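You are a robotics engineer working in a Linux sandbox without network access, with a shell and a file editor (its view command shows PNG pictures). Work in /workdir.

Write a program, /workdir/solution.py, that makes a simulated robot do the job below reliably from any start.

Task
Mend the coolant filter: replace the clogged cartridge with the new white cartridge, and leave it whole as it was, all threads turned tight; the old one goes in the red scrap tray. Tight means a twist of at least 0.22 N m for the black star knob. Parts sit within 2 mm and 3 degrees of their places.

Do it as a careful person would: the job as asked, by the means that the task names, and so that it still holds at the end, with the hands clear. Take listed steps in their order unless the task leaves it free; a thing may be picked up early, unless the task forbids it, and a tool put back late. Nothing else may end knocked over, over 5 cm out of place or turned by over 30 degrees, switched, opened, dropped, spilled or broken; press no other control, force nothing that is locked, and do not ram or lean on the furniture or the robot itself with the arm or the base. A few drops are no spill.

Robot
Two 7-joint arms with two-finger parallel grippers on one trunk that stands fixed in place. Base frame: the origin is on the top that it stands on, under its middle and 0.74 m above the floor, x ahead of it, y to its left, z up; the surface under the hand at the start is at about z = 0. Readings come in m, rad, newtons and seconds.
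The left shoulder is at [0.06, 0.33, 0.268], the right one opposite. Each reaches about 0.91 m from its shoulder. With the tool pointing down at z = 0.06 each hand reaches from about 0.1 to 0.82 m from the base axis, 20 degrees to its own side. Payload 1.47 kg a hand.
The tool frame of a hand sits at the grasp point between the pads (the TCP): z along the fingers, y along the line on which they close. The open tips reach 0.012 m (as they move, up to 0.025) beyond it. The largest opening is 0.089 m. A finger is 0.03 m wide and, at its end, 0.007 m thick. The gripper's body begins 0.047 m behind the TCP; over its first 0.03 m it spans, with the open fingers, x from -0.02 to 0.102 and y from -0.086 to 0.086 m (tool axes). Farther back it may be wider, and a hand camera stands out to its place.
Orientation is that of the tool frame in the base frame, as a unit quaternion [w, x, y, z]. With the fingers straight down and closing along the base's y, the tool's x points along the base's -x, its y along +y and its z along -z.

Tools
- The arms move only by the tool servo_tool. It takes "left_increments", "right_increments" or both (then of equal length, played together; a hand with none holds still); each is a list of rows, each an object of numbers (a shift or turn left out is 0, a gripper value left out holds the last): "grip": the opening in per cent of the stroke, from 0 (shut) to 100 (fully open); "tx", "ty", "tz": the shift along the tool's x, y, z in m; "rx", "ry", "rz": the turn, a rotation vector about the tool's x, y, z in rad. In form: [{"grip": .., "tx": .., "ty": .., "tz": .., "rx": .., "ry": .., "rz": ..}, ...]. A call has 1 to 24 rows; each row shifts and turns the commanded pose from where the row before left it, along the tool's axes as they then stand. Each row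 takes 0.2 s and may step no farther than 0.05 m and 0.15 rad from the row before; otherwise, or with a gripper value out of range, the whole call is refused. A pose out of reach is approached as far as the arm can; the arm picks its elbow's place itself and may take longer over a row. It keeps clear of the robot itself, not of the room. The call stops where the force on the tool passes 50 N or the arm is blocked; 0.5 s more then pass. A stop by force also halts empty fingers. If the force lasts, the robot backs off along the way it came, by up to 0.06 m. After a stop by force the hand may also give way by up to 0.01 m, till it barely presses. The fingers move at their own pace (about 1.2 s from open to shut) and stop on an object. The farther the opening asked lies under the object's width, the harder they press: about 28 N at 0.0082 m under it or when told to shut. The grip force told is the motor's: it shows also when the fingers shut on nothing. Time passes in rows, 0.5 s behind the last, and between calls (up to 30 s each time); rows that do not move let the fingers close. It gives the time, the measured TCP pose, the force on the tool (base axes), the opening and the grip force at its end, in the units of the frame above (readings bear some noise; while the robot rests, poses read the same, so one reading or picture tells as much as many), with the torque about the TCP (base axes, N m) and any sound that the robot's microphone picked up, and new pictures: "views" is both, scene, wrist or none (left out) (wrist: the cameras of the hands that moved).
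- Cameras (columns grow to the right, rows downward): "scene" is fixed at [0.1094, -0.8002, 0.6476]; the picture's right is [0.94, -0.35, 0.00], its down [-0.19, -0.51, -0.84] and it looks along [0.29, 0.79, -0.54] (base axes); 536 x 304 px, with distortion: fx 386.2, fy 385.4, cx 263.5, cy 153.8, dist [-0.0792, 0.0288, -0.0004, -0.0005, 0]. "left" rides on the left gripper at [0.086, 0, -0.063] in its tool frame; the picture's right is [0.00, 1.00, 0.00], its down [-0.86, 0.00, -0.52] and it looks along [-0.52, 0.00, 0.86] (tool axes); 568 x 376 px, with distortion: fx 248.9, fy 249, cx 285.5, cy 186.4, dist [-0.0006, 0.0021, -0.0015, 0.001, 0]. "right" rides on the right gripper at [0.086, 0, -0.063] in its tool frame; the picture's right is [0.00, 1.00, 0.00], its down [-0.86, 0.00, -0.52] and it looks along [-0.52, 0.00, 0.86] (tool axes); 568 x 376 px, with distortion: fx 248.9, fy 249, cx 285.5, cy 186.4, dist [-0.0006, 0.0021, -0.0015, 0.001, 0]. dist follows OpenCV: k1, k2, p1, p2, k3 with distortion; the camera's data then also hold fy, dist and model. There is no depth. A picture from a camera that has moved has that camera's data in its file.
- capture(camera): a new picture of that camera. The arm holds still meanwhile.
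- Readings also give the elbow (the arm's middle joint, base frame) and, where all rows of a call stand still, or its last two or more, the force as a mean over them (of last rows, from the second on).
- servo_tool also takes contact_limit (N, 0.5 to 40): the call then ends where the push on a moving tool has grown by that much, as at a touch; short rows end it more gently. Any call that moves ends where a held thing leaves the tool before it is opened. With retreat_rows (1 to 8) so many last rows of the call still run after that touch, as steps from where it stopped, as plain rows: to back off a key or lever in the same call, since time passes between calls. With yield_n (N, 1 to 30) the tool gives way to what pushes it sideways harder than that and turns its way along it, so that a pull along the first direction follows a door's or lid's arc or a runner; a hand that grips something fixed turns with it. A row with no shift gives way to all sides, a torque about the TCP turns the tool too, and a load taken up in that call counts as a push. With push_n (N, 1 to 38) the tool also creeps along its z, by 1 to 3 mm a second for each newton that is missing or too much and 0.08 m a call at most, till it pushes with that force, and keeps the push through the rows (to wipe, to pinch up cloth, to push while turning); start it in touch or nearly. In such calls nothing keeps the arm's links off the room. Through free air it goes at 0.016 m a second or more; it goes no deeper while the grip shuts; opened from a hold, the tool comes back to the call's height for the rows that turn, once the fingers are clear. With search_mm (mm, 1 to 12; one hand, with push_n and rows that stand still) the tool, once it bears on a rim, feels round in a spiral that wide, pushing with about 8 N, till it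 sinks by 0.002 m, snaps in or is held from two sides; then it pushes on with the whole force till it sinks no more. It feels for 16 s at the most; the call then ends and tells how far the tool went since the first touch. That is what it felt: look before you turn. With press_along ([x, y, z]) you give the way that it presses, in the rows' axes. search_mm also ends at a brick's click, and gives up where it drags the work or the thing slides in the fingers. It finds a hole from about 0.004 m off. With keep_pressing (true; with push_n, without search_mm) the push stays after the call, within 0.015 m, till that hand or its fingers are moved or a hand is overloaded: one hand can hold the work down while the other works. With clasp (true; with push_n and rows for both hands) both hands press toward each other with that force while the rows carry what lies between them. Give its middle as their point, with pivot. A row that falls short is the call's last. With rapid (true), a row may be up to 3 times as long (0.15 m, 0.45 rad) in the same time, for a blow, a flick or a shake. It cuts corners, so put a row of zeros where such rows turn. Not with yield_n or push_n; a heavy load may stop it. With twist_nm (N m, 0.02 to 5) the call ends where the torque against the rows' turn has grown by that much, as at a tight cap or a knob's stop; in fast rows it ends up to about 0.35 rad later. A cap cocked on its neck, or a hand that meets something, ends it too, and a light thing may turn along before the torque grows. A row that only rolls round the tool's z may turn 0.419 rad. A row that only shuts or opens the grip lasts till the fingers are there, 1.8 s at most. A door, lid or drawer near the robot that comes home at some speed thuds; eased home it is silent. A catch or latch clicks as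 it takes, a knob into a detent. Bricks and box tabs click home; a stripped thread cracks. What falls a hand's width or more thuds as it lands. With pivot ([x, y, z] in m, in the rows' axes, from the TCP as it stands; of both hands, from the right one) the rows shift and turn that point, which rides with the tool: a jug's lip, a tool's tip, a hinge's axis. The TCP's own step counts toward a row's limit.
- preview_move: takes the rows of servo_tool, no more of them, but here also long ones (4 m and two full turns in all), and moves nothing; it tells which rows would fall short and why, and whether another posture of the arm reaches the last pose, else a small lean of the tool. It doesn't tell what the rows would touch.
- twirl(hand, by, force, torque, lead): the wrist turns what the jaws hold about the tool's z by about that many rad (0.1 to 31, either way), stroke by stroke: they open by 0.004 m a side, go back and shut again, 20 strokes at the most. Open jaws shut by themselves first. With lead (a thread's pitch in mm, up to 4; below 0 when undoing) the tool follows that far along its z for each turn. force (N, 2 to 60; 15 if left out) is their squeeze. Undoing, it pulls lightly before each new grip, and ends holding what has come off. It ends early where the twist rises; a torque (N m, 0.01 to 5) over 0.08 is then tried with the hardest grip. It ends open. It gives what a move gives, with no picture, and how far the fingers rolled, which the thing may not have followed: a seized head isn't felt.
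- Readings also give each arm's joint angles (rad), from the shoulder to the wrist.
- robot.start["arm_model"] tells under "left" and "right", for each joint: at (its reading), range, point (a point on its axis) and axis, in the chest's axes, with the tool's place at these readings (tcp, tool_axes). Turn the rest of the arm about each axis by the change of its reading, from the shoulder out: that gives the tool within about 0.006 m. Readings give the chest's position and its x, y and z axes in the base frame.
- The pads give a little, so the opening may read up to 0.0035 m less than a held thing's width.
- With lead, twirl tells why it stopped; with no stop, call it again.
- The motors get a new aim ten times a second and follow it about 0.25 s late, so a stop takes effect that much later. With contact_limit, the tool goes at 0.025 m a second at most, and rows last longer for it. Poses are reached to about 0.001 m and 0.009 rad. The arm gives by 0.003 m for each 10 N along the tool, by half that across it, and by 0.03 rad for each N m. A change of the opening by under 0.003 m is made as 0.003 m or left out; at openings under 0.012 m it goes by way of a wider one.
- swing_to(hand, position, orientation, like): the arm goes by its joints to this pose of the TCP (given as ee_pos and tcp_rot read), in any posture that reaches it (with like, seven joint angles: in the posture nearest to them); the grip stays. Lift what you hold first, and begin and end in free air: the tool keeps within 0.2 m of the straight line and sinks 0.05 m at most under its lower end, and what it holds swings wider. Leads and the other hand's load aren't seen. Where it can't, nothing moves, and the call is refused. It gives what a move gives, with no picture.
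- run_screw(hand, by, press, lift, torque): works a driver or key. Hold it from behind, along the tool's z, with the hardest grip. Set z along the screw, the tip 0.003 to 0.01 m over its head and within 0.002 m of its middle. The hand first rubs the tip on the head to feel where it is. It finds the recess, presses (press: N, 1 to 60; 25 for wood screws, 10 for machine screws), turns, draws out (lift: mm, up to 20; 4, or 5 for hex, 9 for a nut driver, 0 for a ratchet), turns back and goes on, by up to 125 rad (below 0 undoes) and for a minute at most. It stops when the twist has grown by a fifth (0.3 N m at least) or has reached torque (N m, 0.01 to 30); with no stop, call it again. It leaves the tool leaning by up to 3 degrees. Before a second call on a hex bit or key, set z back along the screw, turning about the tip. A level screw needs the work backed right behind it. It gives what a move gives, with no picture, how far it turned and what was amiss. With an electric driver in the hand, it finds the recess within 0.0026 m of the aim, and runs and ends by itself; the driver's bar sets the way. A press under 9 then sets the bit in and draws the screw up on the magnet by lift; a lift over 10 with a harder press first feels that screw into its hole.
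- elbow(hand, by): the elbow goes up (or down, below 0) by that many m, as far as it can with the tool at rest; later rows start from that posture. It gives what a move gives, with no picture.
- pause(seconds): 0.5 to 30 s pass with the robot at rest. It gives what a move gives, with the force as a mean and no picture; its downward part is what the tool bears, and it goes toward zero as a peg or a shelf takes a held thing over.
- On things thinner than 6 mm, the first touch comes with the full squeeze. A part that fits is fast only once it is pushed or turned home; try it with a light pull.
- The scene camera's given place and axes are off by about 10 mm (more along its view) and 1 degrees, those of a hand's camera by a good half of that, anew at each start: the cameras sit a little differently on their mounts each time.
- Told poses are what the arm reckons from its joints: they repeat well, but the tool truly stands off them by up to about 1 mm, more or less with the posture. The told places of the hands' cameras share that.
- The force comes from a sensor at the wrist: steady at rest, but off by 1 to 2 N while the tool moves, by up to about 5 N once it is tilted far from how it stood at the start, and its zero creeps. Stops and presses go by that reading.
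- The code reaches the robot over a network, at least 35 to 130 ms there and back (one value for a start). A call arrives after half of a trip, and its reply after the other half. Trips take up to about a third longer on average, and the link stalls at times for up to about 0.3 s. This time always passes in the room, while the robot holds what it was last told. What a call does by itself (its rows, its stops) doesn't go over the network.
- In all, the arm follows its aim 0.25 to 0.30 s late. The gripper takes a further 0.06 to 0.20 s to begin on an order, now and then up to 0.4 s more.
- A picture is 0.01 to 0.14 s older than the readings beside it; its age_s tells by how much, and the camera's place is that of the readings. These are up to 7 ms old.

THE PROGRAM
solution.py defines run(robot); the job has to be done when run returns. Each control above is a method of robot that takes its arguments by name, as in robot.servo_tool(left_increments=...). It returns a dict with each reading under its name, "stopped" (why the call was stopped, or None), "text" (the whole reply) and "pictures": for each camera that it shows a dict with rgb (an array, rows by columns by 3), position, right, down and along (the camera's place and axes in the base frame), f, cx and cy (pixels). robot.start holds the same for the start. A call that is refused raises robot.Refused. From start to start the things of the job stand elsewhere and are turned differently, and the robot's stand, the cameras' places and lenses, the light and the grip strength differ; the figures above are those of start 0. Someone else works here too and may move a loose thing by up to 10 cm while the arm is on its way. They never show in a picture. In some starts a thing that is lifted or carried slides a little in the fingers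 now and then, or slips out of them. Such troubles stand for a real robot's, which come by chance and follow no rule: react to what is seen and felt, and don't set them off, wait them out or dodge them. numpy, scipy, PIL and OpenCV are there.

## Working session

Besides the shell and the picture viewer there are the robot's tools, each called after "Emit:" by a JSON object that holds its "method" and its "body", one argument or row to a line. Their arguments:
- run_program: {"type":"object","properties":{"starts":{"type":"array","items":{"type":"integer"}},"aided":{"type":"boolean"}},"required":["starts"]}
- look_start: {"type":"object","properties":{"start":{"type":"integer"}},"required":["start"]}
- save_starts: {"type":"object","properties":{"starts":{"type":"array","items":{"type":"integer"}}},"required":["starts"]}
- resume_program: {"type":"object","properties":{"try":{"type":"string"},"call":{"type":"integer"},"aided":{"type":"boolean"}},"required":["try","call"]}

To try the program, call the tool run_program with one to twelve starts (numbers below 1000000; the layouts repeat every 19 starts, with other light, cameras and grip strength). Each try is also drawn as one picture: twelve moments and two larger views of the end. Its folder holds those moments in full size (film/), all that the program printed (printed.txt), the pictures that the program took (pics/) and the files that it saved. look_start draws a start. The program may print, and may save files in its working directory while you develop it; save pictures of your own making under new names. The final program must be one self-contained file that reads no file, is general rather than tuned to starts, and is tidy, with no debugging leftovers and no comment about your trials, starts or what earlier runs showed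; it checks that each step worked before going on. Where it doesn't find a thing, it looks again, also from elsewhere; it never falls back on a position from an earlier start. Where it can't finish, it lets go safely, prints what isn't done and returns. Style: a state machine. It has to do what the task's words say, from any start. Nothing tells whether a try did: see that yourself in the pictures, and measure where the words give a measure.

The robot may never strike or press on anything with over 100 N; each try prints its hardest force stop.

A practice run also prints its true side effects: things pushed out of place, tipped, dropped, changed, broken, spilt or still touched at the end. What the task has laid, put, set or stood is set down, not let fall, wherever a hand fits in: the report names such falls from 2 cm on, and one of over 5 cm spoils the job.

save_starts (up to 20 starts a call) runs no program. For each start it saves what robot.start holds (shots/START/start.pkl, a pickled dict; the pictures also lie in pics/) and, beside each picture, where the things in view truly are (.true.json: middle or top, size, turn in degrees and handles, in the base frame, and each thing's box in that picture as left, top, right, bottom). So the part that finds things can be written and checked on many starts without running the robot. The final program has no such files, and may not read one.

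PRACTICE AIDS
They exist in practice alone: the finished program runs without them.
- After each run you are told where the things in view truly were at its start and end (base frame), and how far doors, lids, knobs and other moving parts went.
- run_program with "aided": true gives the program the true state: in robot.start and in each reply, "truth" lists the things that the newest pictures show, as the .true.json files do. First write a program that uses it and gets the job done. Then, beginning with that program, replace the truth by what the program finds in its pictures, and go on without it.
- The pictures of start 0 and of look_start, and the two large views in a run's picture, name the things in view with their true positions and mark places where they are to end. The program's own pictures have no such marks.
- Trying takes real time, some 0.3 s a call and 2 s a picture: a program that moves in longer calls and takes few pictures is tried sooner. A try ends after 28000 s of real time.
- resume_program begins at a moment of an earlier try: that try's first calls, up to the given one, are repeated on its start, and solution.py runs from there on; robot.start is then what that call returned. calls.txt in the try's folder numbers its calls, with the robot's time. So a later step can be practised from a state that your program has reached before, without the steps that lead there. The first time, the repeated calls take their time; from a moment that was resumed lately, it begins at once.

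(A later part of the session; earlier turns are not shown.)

Emit:
{"method": "run_program", "body": {
  "starts": [57,58,59,60,61,62,63,64,65,66,67,68],
  "aided": true
}}

```text
start 57: the program ran to its end; ended at 536 s after 186 calls; force stops 0; side effects: none; picture: runs/022_start57/film.png
truly, at the start (base frame, m): white cartridge middle [0.13, -0.182, 0.032], turned -103.0 degrees; blue filter housing middle [0.21, -0.05, 0.087], turned -90.0 degrees; black star knob middle [0.21, -0.05, 0.143], turned -90.0 degrees; scrap top [0.309, 0.128, 0.004], turned -104.0 degrees; red scrap tray middle [0.309, 0.128, 0.018], turned -104.0 degrees; leaflet middle [0.578, -0.141, 0.133], turned -86.0 degrees
truly, at the end (base frame, m): white cartridge middle [0.13, -0.182, 0.032], turned -103.0 degrees; blue filter housing middle [0.21, -0.049, 0.087], turned -89.0 degrees; black star knob middle [0.359, -0.029, 0.014], turned 65.0 degrees; scrap top [0.305, -0.123, 0.009], turned 56.0 degrees; red scrap tray middle [0.305, -0.124, 0.022], turned 56.0 degrees; leaflet middle [0.633, -0.132, 0.133], turned -83.0 degrees
star knob: it slipped out of the fingers
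star knob: it did not come to rest where it should
star knob: it did not come to rest where it should
star knob: it did not come to rest where it should
star knob: it did not come to rest where it should
star knob: it did not come to rest where it should
star knob: it did not come to rest where it should
star knob: the arm fell short
star knob: it did not come to rest where it should
star knob: stopped in row 9 (right hand): the arm was blocked (forearm on something outside); the commanded pose is now the measured one
star knob: stopped in row 23 (right hand): the arm was blocked (hand on something outside); the commanded pose is now the measured one
While letting go: it did not come to rest where it should
Not done: star knob off the filter, housing off the filter, retainer off the filter, clogged cartridge into the tray, new cartridge onto the filter, retainer onto the filter, housing onto the filter, star knob onto the filter, knob tightened.

start 58: the program ran to its end; ended at 680 s after 329 calls; force stops 0; side effects: none; picture: runs/022_start58/film.png
truly, at the start (base frame, m): white cartridge middle [0.084, 0.04, 0.032], turned -68.0 degrees; blue filter housing middle [0.21, 0.0, 0.087], turned -90.0 degrees; black star knob middle [0.21, 0.0, 0.143], turned -90.0 degrees; scrap top [0.294, 0.18, 0.004], turned -75.0 degrees; leaflet middle [0.514, -0.098, 0.133], turned -95.0 degrees; red scrap tray middle [0.294, 0.18, 0.018], turned -75.0 degrees
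truly, at the end (base frame, m): white cartridge middle [0.084, 0.04, 0.032], turned -68.0 degrees; yellow retainer middle [0.261, -0.55, 0.011], turned 23.0 degrees; blue filter housing middle [0.339, -0.4, 0.045], turned -162.0 degrees; black star knob middle [0.301, -0.18, 0.012], turned -126.0 degrees; clogged cartridge middle [0.21, 0.0, 0.074], turned -90.0 degrees; scrap top [0.294, 0.18, 0.004], turned -75.0 degrees; blue soft jaw middle [0.46, -0.62, 0.012], turned -83.0 degrees; ear defenders middle [0.62, -0.5, 0.041], turned -80.0 degrees
retainer: it slipped out of the fingers
retainer: it slipped out of the fingers
retainer: it slipped out of the fingers
Not done: retainer off the filter, clogged cartridge into the tray, new cartridge onto the filter, retainer onto the filter, housing onto the filter, star knob onto the filter, knob tightened.

start 59: the program ran to its end; ended at 1157 s after 451 calls; force stops 0; side effects: none; picture: runs/022_start59/film.png
truly, at the start (base frame, m): white cartridge middle [0.259, -0.307, 0.032], turned -78.0 degrees; blue filter housing middle [0.26, -0.05, 0.087], turned -90.0 degrees; black star knob middle [0.26, -0.05, 0.143], turned -90.0 degrees; scrap top [0.245, 0.246, 0.004], turned -125.0 degrees; leaflet middle [0.552, -0.049, 0.133], turned -78.0 degrees; red scrap tray middle [0.245, 0.246, 0.018], turned -125.0 degrees
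truly, at the end (base frame, m): white cartridge middle [0.26, -0.05, 0.074], turned -41.0 degrees; blue filter housing middle [0.26, -0.05, 0.087], turned 62.0 degrees; black star knob middle [0.26, -0.05, 0.142], turned -140.0 degrees; clogged cartridge middle [0.247, 0.241, 0.025], turned -90.0 degrees; scrap top [0.245, 0.246, 0.004], turned -125.0 degrees; leaflet middle [0.552, -0.049, 0.133], turned -78.0 degrees
star knob: it slipped out of the fingers
housing: it slipped out of the fingers
retainer: stopped in row 1 (right hand): the held thing left the tool; the commanded pose is now the measured one
retainer: it slipped out of the fingers
clogged cartridge: it slipped out of the fingers
clogged cartridge: it slipped out of the fingers
new cartridge: the arm fell short
star knob: it slipped out of the fingers
Done: the new cartridge is in, the knob is tight and the clogged cartridge is in the tray.

start 60: the program ran to its end; ended at 1262 s after 543 calls; force stops 0; side effects: none; picture: runs/022_start60/film.png
truly, at the start (base frame, m): white cartridge middle [0.152, -0.206, 0.032], turned -123.0 degrees; blue filter housing middle [0.26, -0.05, 0.087], turned -90.0 degrees; black star knob middle [0.26, -0.05, 0.143], turned -90.0 degrees; scrap top [0.158, 0.122, 0.004], turned -111.0 degrees; leaflet middle [0.605, -0.063, 0.133], turned -111.0 degrees; red scrap tray middle [0.158, 0.122, 0.018], turned -111.0 degrees
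truly, at the end (base frame, m): blue filter housing middle [0.26, -0.049, 0.087], turned -91.0 degrees; black star knob middle [0.26, -0.05, 0.142], turned -120.0 degrees; clogged cartridge middle [0.161, 0.12, 0.036], turned -55.0 degrees; scrap top [0.158, 0.122, 0.004], turned -111.0 degrees; red scrap tray middle [0.158, 0.122, 0.018], turned -111.0 degrees
retainer: it slipped out of the fingers
retainer: it slipped out of the fingers
retainer: it slipped out of the fingers
new cartridge: it slipped out of the fingers
new cartridge: it slipped out of the fingers
new cartridge: it is not where it was expected
new cartridge: it slipped out of the fingers
housing: the arm fell short
housing: the arm fell short
Done: the new cartridge is in, the knob is tight and the clogged cartridge is in the tray.

start 61: the program ran to its end; ended at 1798 s after 765 calls; force stops 0; side effects: none; picture: runs/022_start61/film.png
truly, at the start (base frame, m): white cartridge middle [0.22, -0.274, 0.032], turned -176.0 degrees; blue filter housing middle [0.26, -0.15, 0.087], turned -90.0 degrees; black star knob middle [0.26, -0.15, 0.143], turned -90.0 degrees; scrap top [0.306, 0.047, 0.004], turned -122.0 degrees; leaflet middle [0.549, -0.056, 0.133], turned -97.0 degrees; red scrap tray middle [0.306, 0.047, 0.018], turned -122.0 degrees
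truly, at the end (base frame, m): white cartridge middle [0.26, -0.15, 0.074], turned -175.0 degrees; blue filter housing middle [0.26, -0.151, 0.087], turned 155.0 degrees; black star knob middle [0.26, -0.15, 0.142], turned -88.0 degrees; clogged cartridge middle [0.305, 0.045, 0.036], turned -73.0 degrees; scrap top [0.308, 0.051, 0.004], turned -120.0 degrees; red scrap tray middle [0.308, 0.051, 0.018], turned -120.0 degrees; leaflet middle [0.565, -0.055, 0.133], turned -94.0 degrees
star knob: it slipped out of the fingers
star knob: it slipped out of the fingers
housing: it slipped out of the fingers
housing: the arm fell short
housing: the fingers met something on the way down
housing: the fingers met something on the way down
housing: the fingers met something on the way down
housing: the fingers met something on the way down
housing: the fingers met something on the way down
housing: the fingers met something on the way down
new cartridge: the arm fell short
Done: the new cartridge is in, the knob is tight and the clogged cartridge is in the tray.

start 62: the program ran to its end; ended at 2340 s after 850 calls; force stops 0; side effects: none; picture: runs/022_start62/film.png
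truly, at the start (base frame, m): white cartridge middle [0.282, -0.161, 0.032], turned -173.0 degrees; blue filter housing middle [0.21, -0.15, 0.087], turned -90.0 degrees; black star knob middle [0.21, -0.15, 0.143], turned -90.0 degrees; scrap top [0.173, 0.123, 0.004], turned -124.0 degrees; leaflet middle [0.482, -0.186, 0.133], turned -71.0 degrees
truly, at the end (base frame, m): white cartridge middle [0.301, -0.153, 0.021], turned 87.0 degrees; yellow retainer middle [0.4, -0.52, 0.011], turned -162.0 degrees; blue filter housing middle [0.26, -0.519, 0.045], turned 180.0 degrees; black star knob middle [0.319, -0.396, 0.012], turned -54.0 degrees; clogged cartridge middle [0.175, 0.119, 0.036], turned 43.0 degrees; scrap top [0.173, 0.123, 0.004], turned -124.0 degrees; leaflet middle [0.482, -0.186, 0.133], turned -71.0 degrees; red scrap tray middle [0.173, 0.123, 0.018], turned -124.0 degrees
star knob: it slipped out of the fingers
star knob: it is not where it was expected
clogged cartridge: it slipped out of the fingers
clogged cartridge: it slipped out of the fingers
new cartridge: it slipped out of the fingers
new cartridge: it is not where it was expected
new cartridge: it is not where it was expected
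new cartridge: it is not where it was expected
new cartridge: the fingers met something on the way down
new cartridge: it is not where it was expected
new cartridge: the hand met something on its way
new cartridge: the fingers met something on the way down
new cartridge: the fingers met something on the way down
new cartridge: it is not where it was expected
new cartridge: it is not where it was expected
Not done: new cartridge onto the filter, retainer onto the filter, housing onto the filter, star knob onto the filter, knob tightened.

start 63: the program ran to its end; ended at 819 s after 299 calls; force stops 0; side effects: none; picture: runs/022_start63/film.png
truly, at the start (base frame, m): white cartridge middle [0.327, -0.203, 0.032], turned 91.0 degrees; blue filter housing middle [0.26, -0.05, 0.087], turned -90.0 degrees; black star knob middle [0.26, -0.05, 0.143], turned -90.0 degrees; scrap top [0.216, 0.19, 0.004], turned -53.0 degrees; leaflet middle [0.56, 0.078, 0.133], turned -109.0 degrees; red scrap tray middle [0.216, 0.19, 0.018], turned -53.0 degrees
truly, at the end (base frame, m): white cartridge middle [0.26, -0.05, 0.074], turned 106.0 degrees; blue filter housing middle [0.26, -0.05, 0.087], turned -26.0 degrees; black star knob middle [0.26, -0.05, 0.142], turned -154.0 degrees; clogged cartridge middle [0.215, 0.19, 0.036], turned -74.0 degrees; scrap top [0.216, 0.19, 0.004], turned -53.0 degrees; leaflet middle [0.56, 0.078, 0.133], turned -109.0 degrees; red scrap tray middle [0.216, 0.19, 0.018], turned -53.0 degrees
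star knob: it slipped out of the fingers
housing: it slipped out of the fingers
Done: the new cartridge is in, the knob is tight and the clogged cartridge is in the tray.

start 64: the program ran to its end; ended at 1636 s after 687 calls; force stops 0; side effects: none; picture: runs/022_start64/film.png
truly, at the start (base frame, m): white cartridge middle [0.24, -0.295, 0.032], turned 111.0 degrees; blue filter housing middle [0.26, -0.15, 0.087], turned -90.0 degrees; black star knob middle [0.26, -0.15, 0.143], turned -90.0 degrees; scrap top [0.148, 0.119, 0.004], turned -96.0 degrees; leaflet middle [0.535, -0.171, 0.133], turned -110.0 degrees
truly, at the end (base frame, m): white cartridge middle [0.26, -0.15, 0.074], turned 148.0 degrees; blue filter housing middle [0.26, -0.15, 0.087], turned -90.0 degrees; black star knob middle [0.26, -0.15, 0.142], turned -77.0 degrees; clogged cartridge middle [0.15, 0.12, 0.036], turned -55.0 degrees; scrap top [0.148, 0.119, 0.004], turned -96.0 degrees
retainer: it slipped out of the fingers
retainer: it is not where it was expected
retainer: the fingers met something on the way down
retainer: the fingers met something on the way down
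retainer: the fingers met something on the way down
retainer: the fingers met something on the way down
retainer: the fingers met something on the way down
star knob: it does not go down the rod
Done: the new cartridge is in, the knob is tight and the clogged cartridge is in the tray.

start 65: the program ran to its end; ended at 2479 s after 1169 calls; force stops 2, the hardest at 78 N; side effects: none; picture: runs/022_start65/film.png
truly, at the start (base frame, m): white cartridge middle [0.2, -0.198, 0.032], turned 24.0 degrees; blue filter housing middle [0.26, -0.05, 0.087], turned -90.0 degrees; black star knob middle [0.26, -0.05, 0.143], turned -90.0 degrees; scrap top [0.204, 0.172, 0.004], turned -125.0 degrees; leaflet middle [0.53, -0.187, 0.133], turned -107.0 degrees; red scrap tray middle [0.204, 0.172, 0.018], turned -125.0 degrees
truly, at the end (base frame, m): white cartridge middle [0.26, -0.05, 0.074], turned 32.0 degrees; blue filter housing middle [0.263, -0.048, 0.1], turned -93.0 degrees; black star knob middle [0.38, 0.101, 0.012], turned -108.0 degrees; clogged cartridge middle [0.204, 0.17, 0.036], turned -72.0 degrees; scrap top [0.204, 0.172, 0.004], turned -125.0 degrees; leaflet middle [0.636, -0.206, 0.133], turned -103.0 degrees; ear defenders middle [0.67, -0.55, 0.041], turned -80.0 degrees
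housing: it slipped out of the fingers
housing: it slipped out of the fingers
housing: it is not where it was expected
housing: it is nowhere in sight
housing: it is nowhere in sight
housing: it is nowhere in sight
housing: it is nowhere in sight
housing: it is nowhere in sight
housing: stopped in row 9 (right hand): the force on the tool passed its limit at 75 N (the readings are from after the stop); the commanded pose is now the measured one
housing: it is not where it was expected
housing: it is not where it was expected
housing: stopped in row 9 (right hand): the force on the tool passed its limit at 78 N (the readings are from after the stop); the commanded pose is now the measured one
Not done: housing onto the filter, star knob onto the filter, knob tightened.

start 66: the program ran to its end; ended at 2457 s after 1118 calls; force stops 0; side effects: none; picture: runs/022_start66/film.png
truly, at the start (base frame, m): white cartridge middle [0.297, -0.039, 0.032], turned -101.0 degrees; blue filter housing middle [0.21, -0.1, 0.087], turned -90.0 degrees; black star knob middle [0.21, -0.1, 0.143], turned -90.0 degrees; scrap top [0.183, 0.194, 0.004], turned -80.0 degrees; leaflet middle [0.531, 0.004, 0.133], turned -74.0 degrees; red scrap tray middle [0.183, 0.194, 0.018], turned -80.0 degrees
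truly, at the end (base frame, m): white cartridge middle [0.297, -0.039, 0.032], turned -101.0 degrees; yellow retainer middle [0.338, -0.32, 0.1], turned -144.0 degrees; blue filter housing middle [0.34, -0.34, 0.045], turned -162.0 degrees; black star knob middle [0.36, -0.201, 0.012], turned -128.0 degrees; clogged cartridge middle [0.21, -0.1, 0.074], turned -90.0 degrees; scrap top [0.183, 0.194, 0.004], turned -80.0 degrees; leaflet middle [0.531, 0.004, 0.133], turned -74.0 degrees
retainer: it slipped out of the fingers
retainer: it is nowhere in sight
retainer: the hand met something on its way
retainer: it is nowhere in sight
retainer: it is nowhere in sight
retainer: it is nowhere in sight
retainer: it is nowhere in sight
retainer: it is nowhere in sight
retainer: it is nowhere in sight
retainer: it is nowhere in sight
retainer: it is nowhere in sight
Not done: retainer off the filter, clogged cartridge into the tray, new cartridge onto the filter, retainer onto the filter, housing onto the filter, star knob onto the filter, knob tightened.

start 67: the program ran to its end; ended at 922 s after 420 calls; force stops 0; side effects: none; picture: runs/022_start67/film.png
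truly, at the start (base frame, m): white cartridge middle [0.118, -0.021, 0.032], turned 145.0 degrees; blue filter housing middle [0.16, -0.15, 0.087], turned -90.0 degrees; black star knob middle [0.16, -0.15, 0.143], turned -90.0 degrees; scrap top [0.216, 0.123, 0.004], turned -99.0 degrees; leaflet middle [0.444, -0.067, 0.133], turned -81.0 degrees; red scrap tray middle [0.216, 0.123, 0.018], turned -99.0 degrees
truly, at the end (base frame, m): yellow retainer middle [0.384, -0.547, 0.011], turned 6.0 degrees; blue filter housing middle [0.259, -0.52, 0.045], turned 162.0 degrees; black star knob middle [0.34, -0.401, 0.012], turned -54.0 degrees; clogged cartridge middle [0.215, 0.122, 0.036], turned -89.0 degrees; scrap top [0.216, 0.123, 0.004], turned -99.0 degrees; ear defenders middle [0.57, -0.65, 0.041], turned -80.0 degrees; blue soft jaw middle [0.41, -0.77, 0.012], turned -83.0 degrees
star knob: it slipped out of the fingers
retainer: it slipped out of the fingers
retainer: it is not where it was expected
retainer: the fingers met something on the way down
retainer: the fingers met something on the way down
retainer: the fingers met something on the way down
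Not done: retainer onto the filter, housing onto the filter, star knob onto the filter, knob tightened.

start 68: the program ran to its end; ended at 835 s after 421 calls; force stops 0; side effects: none; picture: runs/022_start68/film.png
truly, at the start (base frame, m): white cartridge middle [-0.002, -0.11, 0.032], turned -120.0 degrees; blue filter housing middle [0.21, -0.1, 0.087], turned -90.0 degrees; black star knob middle [0.21, -0.1, 0.143], turned -90.0 degrees; scrap top [0.19, 0.131, 0.004], turned -67.0 degrees; leaflet middle [0.467, 0.021, 0.133], turned -104.0 degrees; red scrap tray middle [0.19, 0.131, 0.018], turned -67.0 degrees
truly, at the end (base frame, m): white cartridge middle [0.21, -0.1, 0.074], turned -156.0 degrees; yellow retainer middle [0.325, -0.407, 0.011], turned 123.0 degrees; blue filter housing middle [0.481, -0.32, 0.045], turned -172.0 degrees; black star knob middle [0.341, -0.299, 0.012], turned -144.0 degrees; clogged cartridge middle [0.191, 0.131, 0.036], turned -95.0 degrees; scrap top [0.19, 0.131, 0.004], turned -67.0 degrees; ear defenders middle [0.62, -0.6, 0.041], turned -80.0 degrees; blue soft jaw middle [0.46, -0.72, 0.012], turned -83.0 degrees
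housing: it slipped out of the fingers
clogged cartridge: it slipped out of the fingers
retainer: it slipped out of the fingers
retainer: it is not where it was expected
retainer: it slipped out of the fingers
Not done: retainer onto the filter, housing onto the filter, star knob onto the filter, knob tightened.
```

```bash
cd /workdir/runs; cut -c1-210 022_start57/full.txt | sed -n '/unscrew/,$p' | head -48
```

```text
 unscrew     star knob         t   245 cpu  0.1 [ 0.21  -0.05   0.174  1.588  0.009] w 0.0348 j [2.2, -0.9, -1.0, 2.6, -0.8, 1.3, -3.0]
 lift        star knob         t   246 cpu  0.0 [ 0.21  -0.05   0.189  1.59   0.009] w 0.0348 j [2.2, -0.9, -0.9, 2.6, -0.7, 1.3, -3.0]
      travel load [15, 15, 50] z [19, 19, 19, 19, 18, 18, 17, 14, 12, 10, 10, 10, 7, 6, 6, 6, 6, 6, 6, 6, 6]
  DROP star knob set_down [ 0.223 -0.048  0.191  1.473  0.008]
 set_down    star knob         t   251 cpu  0.1 [ 0.249 -0.046  0.191  1.247  0.007] w 0.0 j [2.2, -0.8, -1.0, 2.5, -0.7, 1.3, -2.8]
star knob: it slipped out of the fingers
 recover     star knob         t   254 cpu  0.0 [ 0.249 -0.046  0.25   1.247  0.007] w 0.0 j [2.2, -0.8, -0.9, 2.4, -0.6, 1.4, -2.8]
 locate      star knob         t   254 cpu  0.0 [ 0.249 -0.046  0.25   1.247  0.007] w 0.0 j [2.2, -0.8, -0.9, 2.4, -0.6, 1.4, -2.8]
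    ranked 1.76 [0.282 0.028 0.014] tilt 50.6 err [-0.4, -0.3, 0.3] true tilt 51
 search      star knob         t   273 cpu 10.5 [ 0.249 -0.046  0.24  -4.259  0.35 ] w 0.0888 j [0.5, -0.3, 0.6, 2.3, -0.1, 1.3, 2.2]
      hover [ 0.281  0.028  0.032 -0.153  0.26 ] room 2
    spot #16 [0.282 0.028 0.014] tilt 50.3 err [-0.4, 0.3, 0.3] true tilt 51 share 0.69
 locate      star knob         t   298 cpu  0.6 [ 0.281  0.028  0.082 -0.153  0.261] w 0.06 j [1.6, 0.2, -0.7, 2.3, 0.5, 0.9, -2.4]
      hover [ 0.281  0.028  0.032 -0.185  0.26 ] room 2
 grasp       star knob         t   309 cpu  0.1 [ 0.281  0.028  0.032 -0.185  0.261] w 0.0376 j [1.6, 0.3, -0.6, 2.3, 0.6, 0.8, -2.5]
 lift        star knob         t   310 cpu  0.0 [ 0.282  0.028  0.057 -0.185  0.262] w 0.0376 j [1.6, 0.3, -0.7, 2.3, 0.6, 0.8, -2.5]
      travel load [11, 37, 20] z [8, 10, 11, 14, 16, 19, 20, 21, 22, 23, 23, 24, 24, 24, 21, 18, 16, 13, 10, 8, 5]
      hover [ 0.344 -0.194  0.024 -1.257  1.126] room 20
 set_down    star knob         t   320 cpu  0.3 [ 0.345 -0.193  0.049 -1.257  1.121] w 0.036 j [0.7, 0.5, -0.8, 2.5, 1.2, 1.6, -3.0]
star knob: it did not come to rest where it should
 recover     star knob         t   329 cpu  0.0 [ 0.345 -0.194  0.25  -1.257  1.12 ] w 0.036 j [0.7, -0.3, -0.9, 2.5, 0.7, 1.5, -2.3]
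      travel load [59, 17, 35] z [25, 25, 22, 25, 25, 25, 26, 26, 26, 26, 26, 26, 26, 26, 26, 26, 23, 20, 17, 14, 11, 8, 5]
      hover [ 0.266 -0.504  0.024 -2.827  1.126] room 35
 set_down    star knob         t   338 cpu  0.3 [ 0.266 -0.505  0.047 -2.825  1.121] w 0.036 j [-1.0, 0.2, -0.4, 2.8, 1.3, 1.2, -3.0]
star knob: it did not come to rest where it should
 recover     star knob         t   348 cpu  0.0 [ 0.266 -0.505  0.25  -2.825  1.123] w 0.036 j [-1.2, -0.7, -0.4, 2.9, 0.9, 1.4, -2.1]
      travel load [54, 15, 44] z [25, 27, 30, 30, 30, 30, 30, 30, 30, 30, 30, 27, 24, 21, 18, 16, 13, 10, 8, 5]
      hover [ 0.412 -0.428  0.024 -4.084  1.126] room 23
 set_down    star knob         t   356 cpu  0.3 [ 0.411 -0.429  0.047 -4.087  1.119] w 0.036 j [0.8, 0.2, -0.5, 2.8, -1.9, 1.0, 3.0]
star knob: it did not come to rest where it should
 recover     star knob         t   366 cpu  0.0 [ 0.41  -0.429  0.251 -4.086  1.121] w 0.036 j [0.7, -0.8, -0.4, 2.9, -1.5, 1.3, 2.1]
      no reach [ 0.27 -0.37  0.02 -2.51  1.13] l short: row 11, 12, 13, 15, 16, 17, 18, 19, 20, 21, 22, 23, 24 (row 11: joint 2, 4 at its end (1 is at the shoulder); short by 0.018 m and 0.105 rad; another post
      no reach [ 0.19 -0.56  0.02 -3.46  1.13]  7, 8, 9, 10, 11, 12, 13, 14, 15, 16, 17, 18, 19, 20, 21, 22, 23, 24 (row 7: joint 4 at its end (1 is at the shoulder); short by 0.02 m and 0.052 rad; another post
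      no reach [ 0.17  0.12  0.02 -3.46  1.13] right hand would fall short: row 20, 21, 22, 23, 24 (row 20: the arm would meet the other arm; short by 0.038 m and 0.017 rad; another posture of the arm reaches t
      travel load [57, 18, 22] z [25, 26, 29, 29, 29, 29, 30, 32, 32, 32, 32, 32, 32, 32, 31, 28, 26, 26, 26, 26, 26, 26, 26, 26, 26, 23, 20, 17, 14, 11, 8, 5]
      hover [ 0.284 -0.294  0.024 -1.257  1.126] room 12
 set_down    star knob         t   378 cpu  0.4 [ 0.285 -0.294  0.046 -1.258  1.12 ] w 0.036 j [0.0, 0.4, -0.5, 2.5, 0.8, 1.4, -3.1]
star knob: it did not come to rest where it should
 recover     star knob         t   387 cpu  0.0 [ 0.285 -0.294  0.25  -1.258  1.12 ] w 0.036 j [-0.0, -0.3, -0.5, 2.5, 0.6, 1.8, -2.5]
      no reach [ 0.19 -0.56  0.02 -3.46  1.13] right hand would fall short: row 22 (row 22: the arm would meet the robot's body; short by 0.025 m and 0.0 rad; another posture of the arm reaches the last pose)
      no reach [ 0.17  0.12  0.02 -3.46  1.13] right hand would fall short: row 18, 19, 20, 21, 22, 23, 24 (row 18: the arm would meet the robot's body; short by 0.025 m and 0.052 rad; another posture of the ar
      travel load [63, 21, 32] z [25, 25, 25, 25, 25, 22, 23, 26, 29, 30, 30, 30, 30, 30, 30, 30, 30, 27, 24, 21, 18, 15, 13, 12, 9, 7, 5]
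      hover [ 0.412 -0.108  0.024 -4.084  1.126] room 12
 set_down    star knob         t   398 cpu  0.5 [ 0.412 -0.109  0.046 -4.084  1.124] w 0.036 j [-1.6, -1.2, 2.5, 1.6, 2.8, -1.1, -0.8]
star knob: it did not come to rest where it should
 recover     star knob         t   407 cpu  0.0 [ 0.413 -0.109  0.25  -4.083  1.124] w 0.036 j [-1.5, -0.8, 2.3, 1.6, 2.6, -1.3, -1.1]
      no reach [ 0.19 -0.56  0.02 -3.46  1.13] right hand would fall short: row 20, 21, 22, 23, 24 (row 20: joint 2, 7 at its end (1 is at the shoulder); short by 0.024 m and 0.0 rad; another posture of the arm
      no reach [ 0.17  0.12  0.02 -3.46  1.13]  fall short: row 10, 11, 12, 13, 14, 15, 16, 17, 18, 19, 20, 21, 22, 23, 24 (row 10: the arm would meet the other arm; short by 0.021 m and 0.035 rad; another post
```

View /workdir/runs/022_start57/film.png

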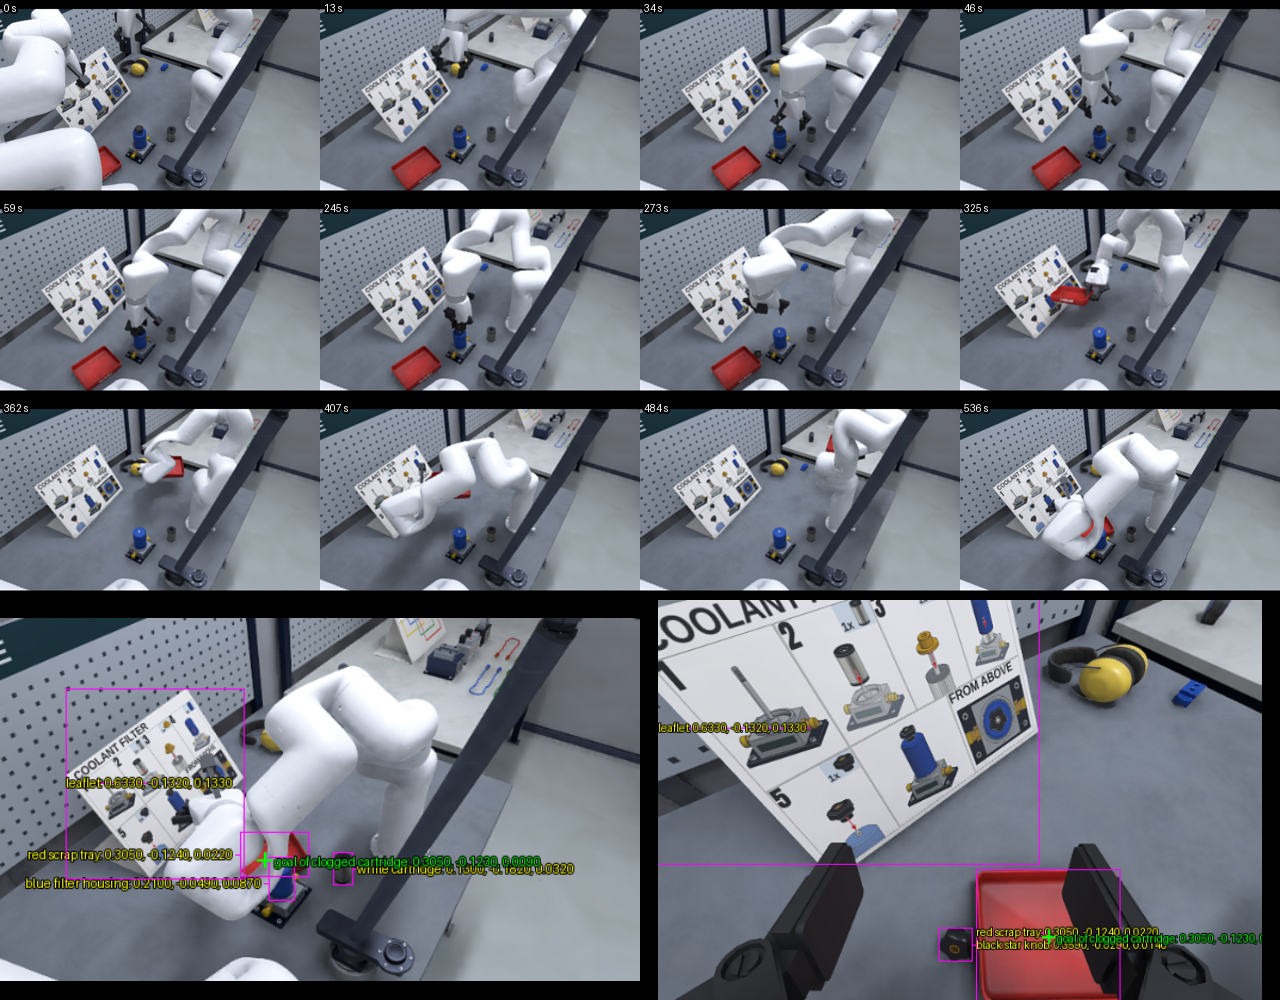

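```bash
cd /workdir/runs; f(){ echo "=== $1"; awk "/$2/{n++} n>=$3" $1/full.txt | grep -v -E "travel load|^ recover|^ locate|^ search|no reach|^ lift" | cut -c1-135 | head -$4; }; f 022_start58 "DROP retainer" 1 45; f 022_start68 "DROP retainer" 1 40
```

```text
=== 022_start58
  DROP retainer set_down [ 0.275 -0.187  0.076 -0.552 -0.001]
 set_down    retainer          t   316 cpu  0.2 [ 0.277 -0.214  0.076 -0.643 -0.   ] w 0.0 j [0.5, -0.5, 0.0, 3.0, 0.0, 0.6, -2.0]
retainer: it slipped out of the fingers
    ranked 1.79 [ 0.251 -0.199  0.014] tilt 121.0 err [0.4, -0.2, 0.4] true tilt 122
      hover [ 0.251 -0.2    0.03  -2.064  0.26 ] room 5
    spot #20 [ 0.251 -0.199  0.015] tilt 122.8 err [-0.2, -0.1, 0.9] true tilt 122 share 0.96
      hover [ 0.25  -0.2    0.03  -2.052  0.26 ] room 5
 grasp       retainer          t   361 cpu  0.1 [ 0.25  -0.2    0.031 -2.053  0.26 ] w 0.0356 j [1.3, -1.4, -1.6, 3.1, -1.7, 1.1, 0.2]
      hover [ 0.26  -0.512  0.032 -1.571 -0.326] room 25
    spot #22 [ 0.261 -0.553  0.011] tilt 180.0 err [0.3, 0.2, -0.3] true tilt 180 share 0.82
 set_down    retainer          t   378 cpu  0.5 [ 0.261 -0.513  0.082 -1.566 -0.327] w 0.0616 j [-0.1, -0.6, -0.6, 3.0, -1.0, 0.7, -1.4
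      hover [ 0.261 -0.548  0.03  -1.571 -0.5  ] room 34
    spot #23 [ 0.261 -0.552  0.011] tilt 180.0 err [0.3, 0.5, -0.3] true tilt 180 share 0.90
      hover [ 0.261 -0.548  0.03  -1.571 -0.5  ] room 34
 grasp       retainer          t   389 cpu  0.1 [ 0.261 -0.548  0.03  -1.571 -0.501] w 0.0356 j [-0.2, -0.2, -0.6, 2.9, -1.6, 0.4, -0.8
  DROP retainer set_down [ 0.247 -0.533  0.06  -1.645 -0.409]
 set_down    retainer          t   397 cpu  0.3 [ 0.222 -0.505  0.06  -1.796 -0.224] w 0.0 j [-0.4, -0.6, -0.4, 3.1, -0.8, 0.6, -1.5]
retainer: it slipped out of the fingers
    ranked 1.85 [ 0.248 -0.551  0.011] tilt 180.0 err [1.4, -0.6, -0.3] true tilt 180
      hover [ 0.248 -0.546  0.03  -1.571 -0.5  ] room 42
    spot #28 [ 0.248 -0.55   0.011] tilt 180.0 err [0.7, -0.1, -0.3] true tilt 180 share 0.89
      hover [ 0.248 -0.545  0.03  -1.571 -0.5  ] room 41
 grasp       retainer          t   448 cpu  0.1 [ 0.248 -0.545  0.03  -1.571 -0.501] w 0.0349 j [-0.6, -0.2, -0.3, 3.0, -1.7, 0.4, -0.8
  DROP retainer set_down [ 0.253 -0.54   0.056 -1.84   0.845]
 set_down    retainer          t   457 cpu  0.4 [ 0.254 -0.539  0.053 -1.886  1.069] w 0.0 j [-0.7, 0.5, -0.6, 2.2, 0.7, 1.6, -3.1]
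retainer: it slipped out of the fingers
    ranked 1.89 [ 0.27  -0.472  0.014] tilt 121.9 err [0.5, 0.2, 0.3] true tilt 122
      hover [ 0.267 -0.471  0.03  -3.438  0.   ] room 11
    spot #33 [ 0.269 -0.472  0.015] tilt 123.3 err [-0.2, 0.0, 0.7] true tilt 122 share 0.86
      hover [ 0.266 -0.471  0.031 -3.454  0.   ] room 11
 grasp       retainer          t   503 cpu  0.1 [ 0.266 -0.471  0.031 -3.453 -0.001] w 0.0349 j [-0.2, -0.3, -0.5, 3.0, -0.3, 0.4, -0.1
      hover [ 0.257 -0.53   0.031 -1.885  0.573] room 80
    spot #35 [ 0.27  -0.49   0.011] tilt 180.0 err [-0.0, -0.2, -0.3] true tilt 180 share 0.90
 set_down    retainer          t   516 cpu  0.9 [ 0.257 -0.53   0.08  -1.886  0.57 ] w 0.0616 j [0.4, -0.8, -1.5, 2.6, -0.4, 1.0, -2.0]
      hover [ 0.266 -0.503  0.026 -1.885  1.13 ] room 70
    spot #36 [ 0.27  -0.49   0.011] tilt 180.0 err [0.2, -0.4, -0.3] true tilt 180 share 0.90
      hover [ 0.266 -0.503  0.026 -1.885  1.13 ] room 70
 grasp       retainer          t   528 cpu  0.2 [ 0.266 -0.504  0.026 -1.884  1.131] w 0.0349 j [0.7, -1.1, -2.1, 2.3, -0.3, 1.2, -2.1]
      hover [ 0.26  -0.505  0.032 -1.571 -0.438] room 24
    spot #38 [ 0.258 -0.551  0.011] tilt 180.0 err [0.1, 0.4, -0.3] true tilt 180 share 0.83
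 set_down    retainer          t   544 cpu  0.8 [ 0.26  -0.505  0.082 -1.573 -0.436] w 0.0619 j [-0.2, -0.6, -0.4, 3.1, -1.1, 0.7, -1.3
      hover [ 0.258 -0.546  0.03  -1.571 -0.5  ] room 36
    spot #39 [ 0.258 -0.551  0.011] tilt 180.0 err [0.1, -0.3, -0.3] true tilt 180 share 0.87
      hover [ 0.258 -0.547  0.03  -1.571 -0.5  ] room 36
 grasp       retainer          t   555 cpu  0.2 [ 0.258 -0.546  0.03  -1.571 -0.5  ] w 0.0349 j [-0.3, -0.2, -0.4, 2.9, -1.6, 0.4, -0.8
=== 022_start68
  DROP retainer insert [ 0.22  -0.115  0.21  -0.068  0.   ]
 insert      retainer          t   500 cpu  0.2 [ 0.21  -0.1    0.21  -0.004  0.   ] w 0.0 j [1.0, -0.7, 0.0, 2.7, 0.0, 1.1, -2.2]
retainer: it slipped out of the fingers
      hover [ 0.21  -0.1    0.137 -1.571  0.   ] room 54
    on_rod #35 NONE true [0.325, -0.185, 0.011] tilt 180 
retainer: it is not where it was expected
    ranked 1.95 [ 0.324 -0.186  0.011] tilt 180.0 err [-0.9, -0.7, -0.3] true tilt 180
      hover [ 0.32  -0.199  0.026 -1.885  1.13 ] room 9
    spot #39 [ 0.324 -0.185  0.011] tilt 180.0 err [-0.7, -0.5, -0.3] true tilt 180 share 0.96
      hover [ 0.32  -0.199  0.026 -1.885  1.13 ] room 9
 grasp       retainer          t   556 cpu  0.2 [ 0.32  -0.198  0.026 -1.885  1.13 ] w 0.0357 j [1.4, -1.0, -1.9, 3.0, 0.8, 0.2, -2.7]
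      hover [ 0.315 -0.426  0.032 -1.257 -0.442] room 31
    spot #41 [ 0.328 -0.464  0.011] tilt 180.0 err [-0.7, 0.5, -0.3] true tilt 180 share 0.90
 set_down    retainer          t   586 cpu  0.7 [ 0.316 -0.426  0.081 -1.255 -0.439] w 0.0621 j [-0.5, -0.6, 0.3, 3.1, -0.5, 0.4, -1.6]
      hover [ 0.327 -0.46   0.03  -1.257 -0.5  ] room 38
    spot #42 [ 0.328 -0.464  0.011] tilt 180.0 err [-0.8, 0.8, -0.3] true tilt 180 share 0.93
      hover [ 0.327 -0.46   0.03  -1.257 -0.5  ] room 38
 grasp       retainer          t   596 cpu  0.1 [ 0.327 -0.46   0.031 -1.258 -0.501] w 0.0347 j [-1.2, -0.2, 0.9, 2.9, -1.4, 0.2, -0.9]
  DROP retainer set_down [ 0.322 -0.46   0.057 -1.46   0.507]
 set_down    retainer          t   606 cpu  0.4 [ 0.322 -0.46   0.055 -1.506  0.729] w 0.0 j [-0.3, 0.2, -0.5, 2.4, 0.6, 1.2, -2.8]
retainer: it slipped out of the fingers
    ranked 1.96 [ 0.316 -0.425  0.011] tilt 180.0 err [-0.9, 0.8, -0.3] true tilt 180
      hover [ 0.315 -0.421  0.03  -1.257 -0.5  ] room 25
    spot #47 [ 0.316 -0.425  0.011] tilt 180.0 err [-1.0, 0.7, -0.3] true tilt 180 share 0.92
      hover [ 0.315 -0.421  0.03  -1.257 -0.5  ] room 26
 grasp       retainer          t   652 cpu  0.1 [ 0.314 -0.421  0.03  -1.257 -0.5  ] w 0.0357 j [0.1, -0.2, -0.4, 3.0, -1.4, 0.5, -0.8]
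      hover [ 0.32  -0.46   0.025 -1.571  1.07 ] room 73
    spot #49 [ 0.322 -0.41   0.011] tilt 180.0 err [-0.3, 0.7, -0.3] true tilt 180 share 0.96
 set_down    retainer          t   665 cpu  0.8 [ 0.32  -0.459  0.075 -1.567  1.074] w 0.0616 j [1.1, -0.8, -2.1, 2.3, 0.0, 1.3, -2.3]
      hover [ 0.32  -0.406  0.03  -1.257 -0.5  ] room 18
    spot #50 [ 0.321 -0.41   0.011] tilt 180.0 err [-0.8, 0.5, -0.3] true tilt 180 share 0.91
      hover [ 0.32  -0.406  0.03  -1.257 -0.5  ] room 19
 grasp       retainer          t   678 cpu  0.1 [ 0.32  -0.406  0.03  -1.257 -0.5  ] w 0.0352 j [-0.0, -0.2, -0.1, 3.0, -1.3, 0.5, -0.8
      hover [ 0.32  -0.459  0.025 -1.571  1.072] room 73
    spot #52 [ 0.316 -0.408  0.011] tilt 180.0 err [-0.2, 0.4, -0.3] true tilt 180 share 0.97
 set_down    retainer          t   690 cpu  0.7 [ 0.32  -0.46   0.075 -1.57   1.072] w 0.0621 j [-0.4, 0.4, -0.5, 2.2, 0.7, 1.6, -3.0]
      hover [ 0.314 -0.403  0.03  -1.257 -0.5  ] room 23
    spot #53 [ 0.315 -0.407  0.011] tilt 180.0 err [-1.0, 0.6, -0.3] true tilt 180 share 0.92
      hover [ 0.314 -0.403  0.03  -1.257 -0.5  ] room 23
 grasp       retainer          t   703 cpu  0.1 [ 0.313 -0.403  0.03  -1.257 -0.5  ] w 0.0357 j [-0.8, -0.3, 0.7, 3.0, -1.0, 0.3, -1.0]
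```

```bash
cd /workdir/runs; f(){ echo "=== $1"; awk "/$2/{n++} n>=$3" $1/full.txt | grep -v -E "$5^ recover|^ locate|^ search|no reach|^ lift" | cut -c1-150 | head -$4; }; grep -B3 "DROP retainer" 022_start66/full.txt | cut -c1-200; f 022_start66 "DROP retainer" 1 8; grep -B3 -A2 "hand met" 022_start66/full.txt | cut -c1-200;  f 022_start65 "DROP housing" 2 200 "ranked 0.[0-5]|"  | awk 'NR<14 || NR>30' | head -40
```

```text
 grasp       retainer          t   304 cpu  0.0 [ 0.21  -0.1    0.137  0.001 -0.   ] w 0.022 j [0.8, -0.6, 0.2, 2.8, 0.2, 0.9, -2.3]
 lift        retainer          t   305 cpu  0.0 [ 0.21  -0.1    0.194  0.001 -0.   ] w 0.022 j [0.7, -0.7, 0.2, 2.7, 0.2, 1.1, -2.3]
      travel load [15, 15, 33] z [20, 20, 20, 17, 14, 12, 9, 8, 11, 14, 14, 14, 14, 14, 14, 14, 11, 8, 6, 6]
  DROP retainer set_down [ 0.34  -0.342  0.141 -1.047 -0.   ]
=== 022_start66
  DROP retainer set_down [ 0.34  -0.342  0.141 -1.047 -0.   ]
 set_down    retainer          t   312 cpu  0.2 [ 0.335 -0.389  0.142 -1.215  0.   ] w 0.0 j [-0.0, -0.6, -0.2, 2.8, -0.1, 0.9, -2.0]
retainer: it slipped out of the fingers
    ranked 0.29 [ 0.354 -0.295  0.011] tilt 180.0 err [13.9, 24.5, -89.3] true tilt 0
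    on_rod #20 NONE true [0.34, -0.32, 0.1] tilt 0 
    ranked 0.52 [ 0.542 -0.203  0.015] tilt 121.2 err [201.5, 117.4, -85.4] true tilt 0
    ranked 0.64 [ 0.344 -0.291  0.015] tilt 121.2 err [3.7, 28.9, -85.4] true tilt 0
    ranked 0.66 [ 0.344 -0.291  0.015] tilt 121.2 err [3.7, 28.9, -85.4] true tilt 0 UNSEEN
 search      retainer          t   710 cpu 32.5 [ 0.62  -0.2    0.342 -5.014  0.349] w 0.0883 j [-2.7, -0.6, 2.9, 0.8, -0.2, 1.9, 2.1]
      travel TIGHT [39, 39, -23] z [34, 34, 34, 34, 34, 34, 34, 34, 34, 34, 34, 34, 34, 34, 34, 34, 34, 34, 34, 34, 34, 34, 31, 28, 25, 23, 20, 17, 14, 11, 8]
 locate      retainer          t   732 cpu  0.1 [ 0.338 -0.294  0.129 -2.604 -0.258] w 0.062 j [-2.4, 0.4, 2.6, 2.6, -0.3, 1.1, -0.1]
retainer: the hand met something on its way
 recover     retainer          t   738 cpu  0.0 [ 0.338 -0.294  0.25  -2.604 -0.259] w 0.0617 j [-2.3, 0.5, 2.6, 2.4, -0.3, 1.5, -0.1]
 locate      retainer          t   738 cpu  0.0 [ 0.338 -0.294  0.25  -2.604 -0.259] w 0.0617 j [-2.3, 0.5, 2.6, 2.4, -0.3, 1.5, -0.1]
=== 022_start65
```

```bash
cd /workdir/runs; f(){ echo "=== $1"; awk "/$2/{n++} n>=$3" $1/full.txt | grep -v -E "^ recover|^ locate|no reach|^ lift|ranked 0.[0-5]" | cut -c1-150 | head -$4; }; grep -n DROP 022_start65/full.txt;  f 022_start65 "housing: it slipped" 2 200  | awk 'NR<9 || NR>21' | head -36; grep -B6 "housing: it slipped" 022_start65/full.txt | tail -8 | cut -c1-150
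```

```text
105:  DROP housing insert [ 0.26  -0.05   0.243 -0.314 -0.   ]
=== 022_start65
housing: it slipped out of the fingers
      hover [ 0.26  -0.05   0.12  -0.314  0.   ] room 61
    on_rod #34 NONE true [0.263, -0.048, 0.1] tilt 9 
housing: it is not where it was expected
    on_rod #38 NONE true [0.263, -0.048, 0.1] tilt 9 
 search      housing           t   686 cpu 28.9 [ 0.62  -0.2    0.342 -5.013  0.353] w 0.0889 j [-2.6, -0.7, 2.7, 0.8, -0.0, 1.9, 2.0]
housing: it is nowhere in sight
    on_rod #153 NONE true [0.263, -0.048, 0.1] tilt 9 
    ranked 0.68 [ 0.511 -0.177  0.028] tilt 90.9 err [248.1, -129.3, -72.2] true tilt 9
    ranked 0.68 [ 0.511 -0.177  0.028] tilt 90.9 err [248.1, -129.3, -72.2] true tilt 9
    ranked 0.77 [ 0.498 -0.171  0.028] tilt 89.9 err [235.3, -123.4, -72.1] true tilt 9
    ranked 0.72 [ 0.498 -0.171  0.028] tilt 89.9 err [235.3, -123.4, -72.1] true tilt 9
    ranked 0.72 [ 0.498 -0.171  0.028] tilt 89.9 err [235.3, -123.4, -72.1] true tilt 9
    ranked 0.72 [ 0.498 -0.171  0.028] tilt 89.9 err [235.3, -123.4, -72.1] true tilt 9
    ranked 0.68 [ 0.498 -0.171  0.028] tilt 89.9 err [235.3, -123.4, -72.1] true tilt 9
 search      housing           t  1749 cpu 40.1 [ 0.62  -0.2    0.342 -5.016  0.35 ] w 0.0889 j [0.1, 0.7, 0.6, 0.8, -0.7, 2.0, 2.3]
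housing: stopped in row 9 (right hand): the force on the tool passed its limit at 75 N (the readings are from after the stop); the commanded pose is n
    on_rod #176 NONE true [0.263, -0.048, 0.1] tilt 9 
    ranked 0.62 [ 0.508 -0.186  0.028] tilt 90.0 err [244.9, -138.0, -72.2] true tilt 9
    ranked 0.63 [ 0.443 -0.308  0.028] tilt 90.0 err [180.2, -259.5, -72.3] true tilt 9
    ranked 0.63 [ 0.443 -0.308  0.028] tilt 90.0 err [180.2, -259.5, -72.3] true tilt 9
    ranked 0.62 [ 0.443 -0.308  0.028] tilt 90.0 err [180.2, -259.5, -72.3] true tilt 9
    ranked 0.62 [ 0.443 -0.308  0.028] tilt 90.0 err [180.2, -259.5, -72.3] true tilt 9
    ranked 0.62 [ 0.443 -0.308  0.028] tilt 90.0 err [180.2, -259.5, -72.3] true tilt 9
    ranked 0.62 [ 0.443 -0.308  0.028] tilt 90.0 err [180.2, -259.5, -72.3] true tilt 9
 search      housing           t  1990 cpu 48.1 [ 0.62  -0.2    0.34  -5.012  0.348] w 0.0889 j [0.1, 0.7, 0.6, 0.8, -0.7, 2.0, 2.3]
      hover [ 0.441 -0.316  0.039 -4.984 -0.26 ] room -9
    spot #196 NONE true [0.263, -0.048, 0.1] tilt 9 
housing: it is not where it was expected
    on_rod #200 NONE true [0.263, -0.048, 0.1] tilt 9 
    ranked 0.77 [ 0.538 -0.165  0.028] tilt 86.7 err [275.0, -117.3, -72.1] true tilt 9
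    ranked 0.84 [ 0.536 -0.173  0.028] tilt 90.4 err [273.5, -125.2, -72.2] true tilt 9
    ranked 0.84 [ 0.536 -0.173  0.028] tilt 90.4 err [273.5, -125.2, -72.2] true tilt 9
    ranked 0.81 [ 0.536 -0.173  0.028] tilt 90.4 err [273.5, -125.2, -72.2] true tilt 9
    ranked 0.81 [ 0.536 -0.173  0.028] tilt 90.4 err [273.5, -125.2, -72.2] true tilt 9
--
      travel load [53, 16, 36] z [10, 10, 10, 10, 10, 10, 10, 10, 10, 10, 10, 10, 10, 10, 10, 10, 10, 10, 10, 10, 10, 10, 10, 10, 10, 10, 13, 16, 19, 
      hover [ 0.26  -0.05   0.251 -0.314  0.   ] room 36
      gap 131.9 foot off [-0.8, -0.0]
    regauge #33 True slide [0.4, -0.0, -0.3] [ 0.26  -0.05   0.218] tilt 0.3 err [0.5, 0.0, 0.1] true tilt 0 over seat 131.9
  DROP housing insert [ 0.26  -0.05   0.243 -0.314 -0.   ]
 insert      housing           t   486 cpu  0.2 [ 0.26  -0.05   0.226 -0.317 -0.003] w 0.0 j [0.7, -0.4, 0.2, 2.5, 0.1, 1.1, -1.9]
housing: it slipped out of the fingers
```

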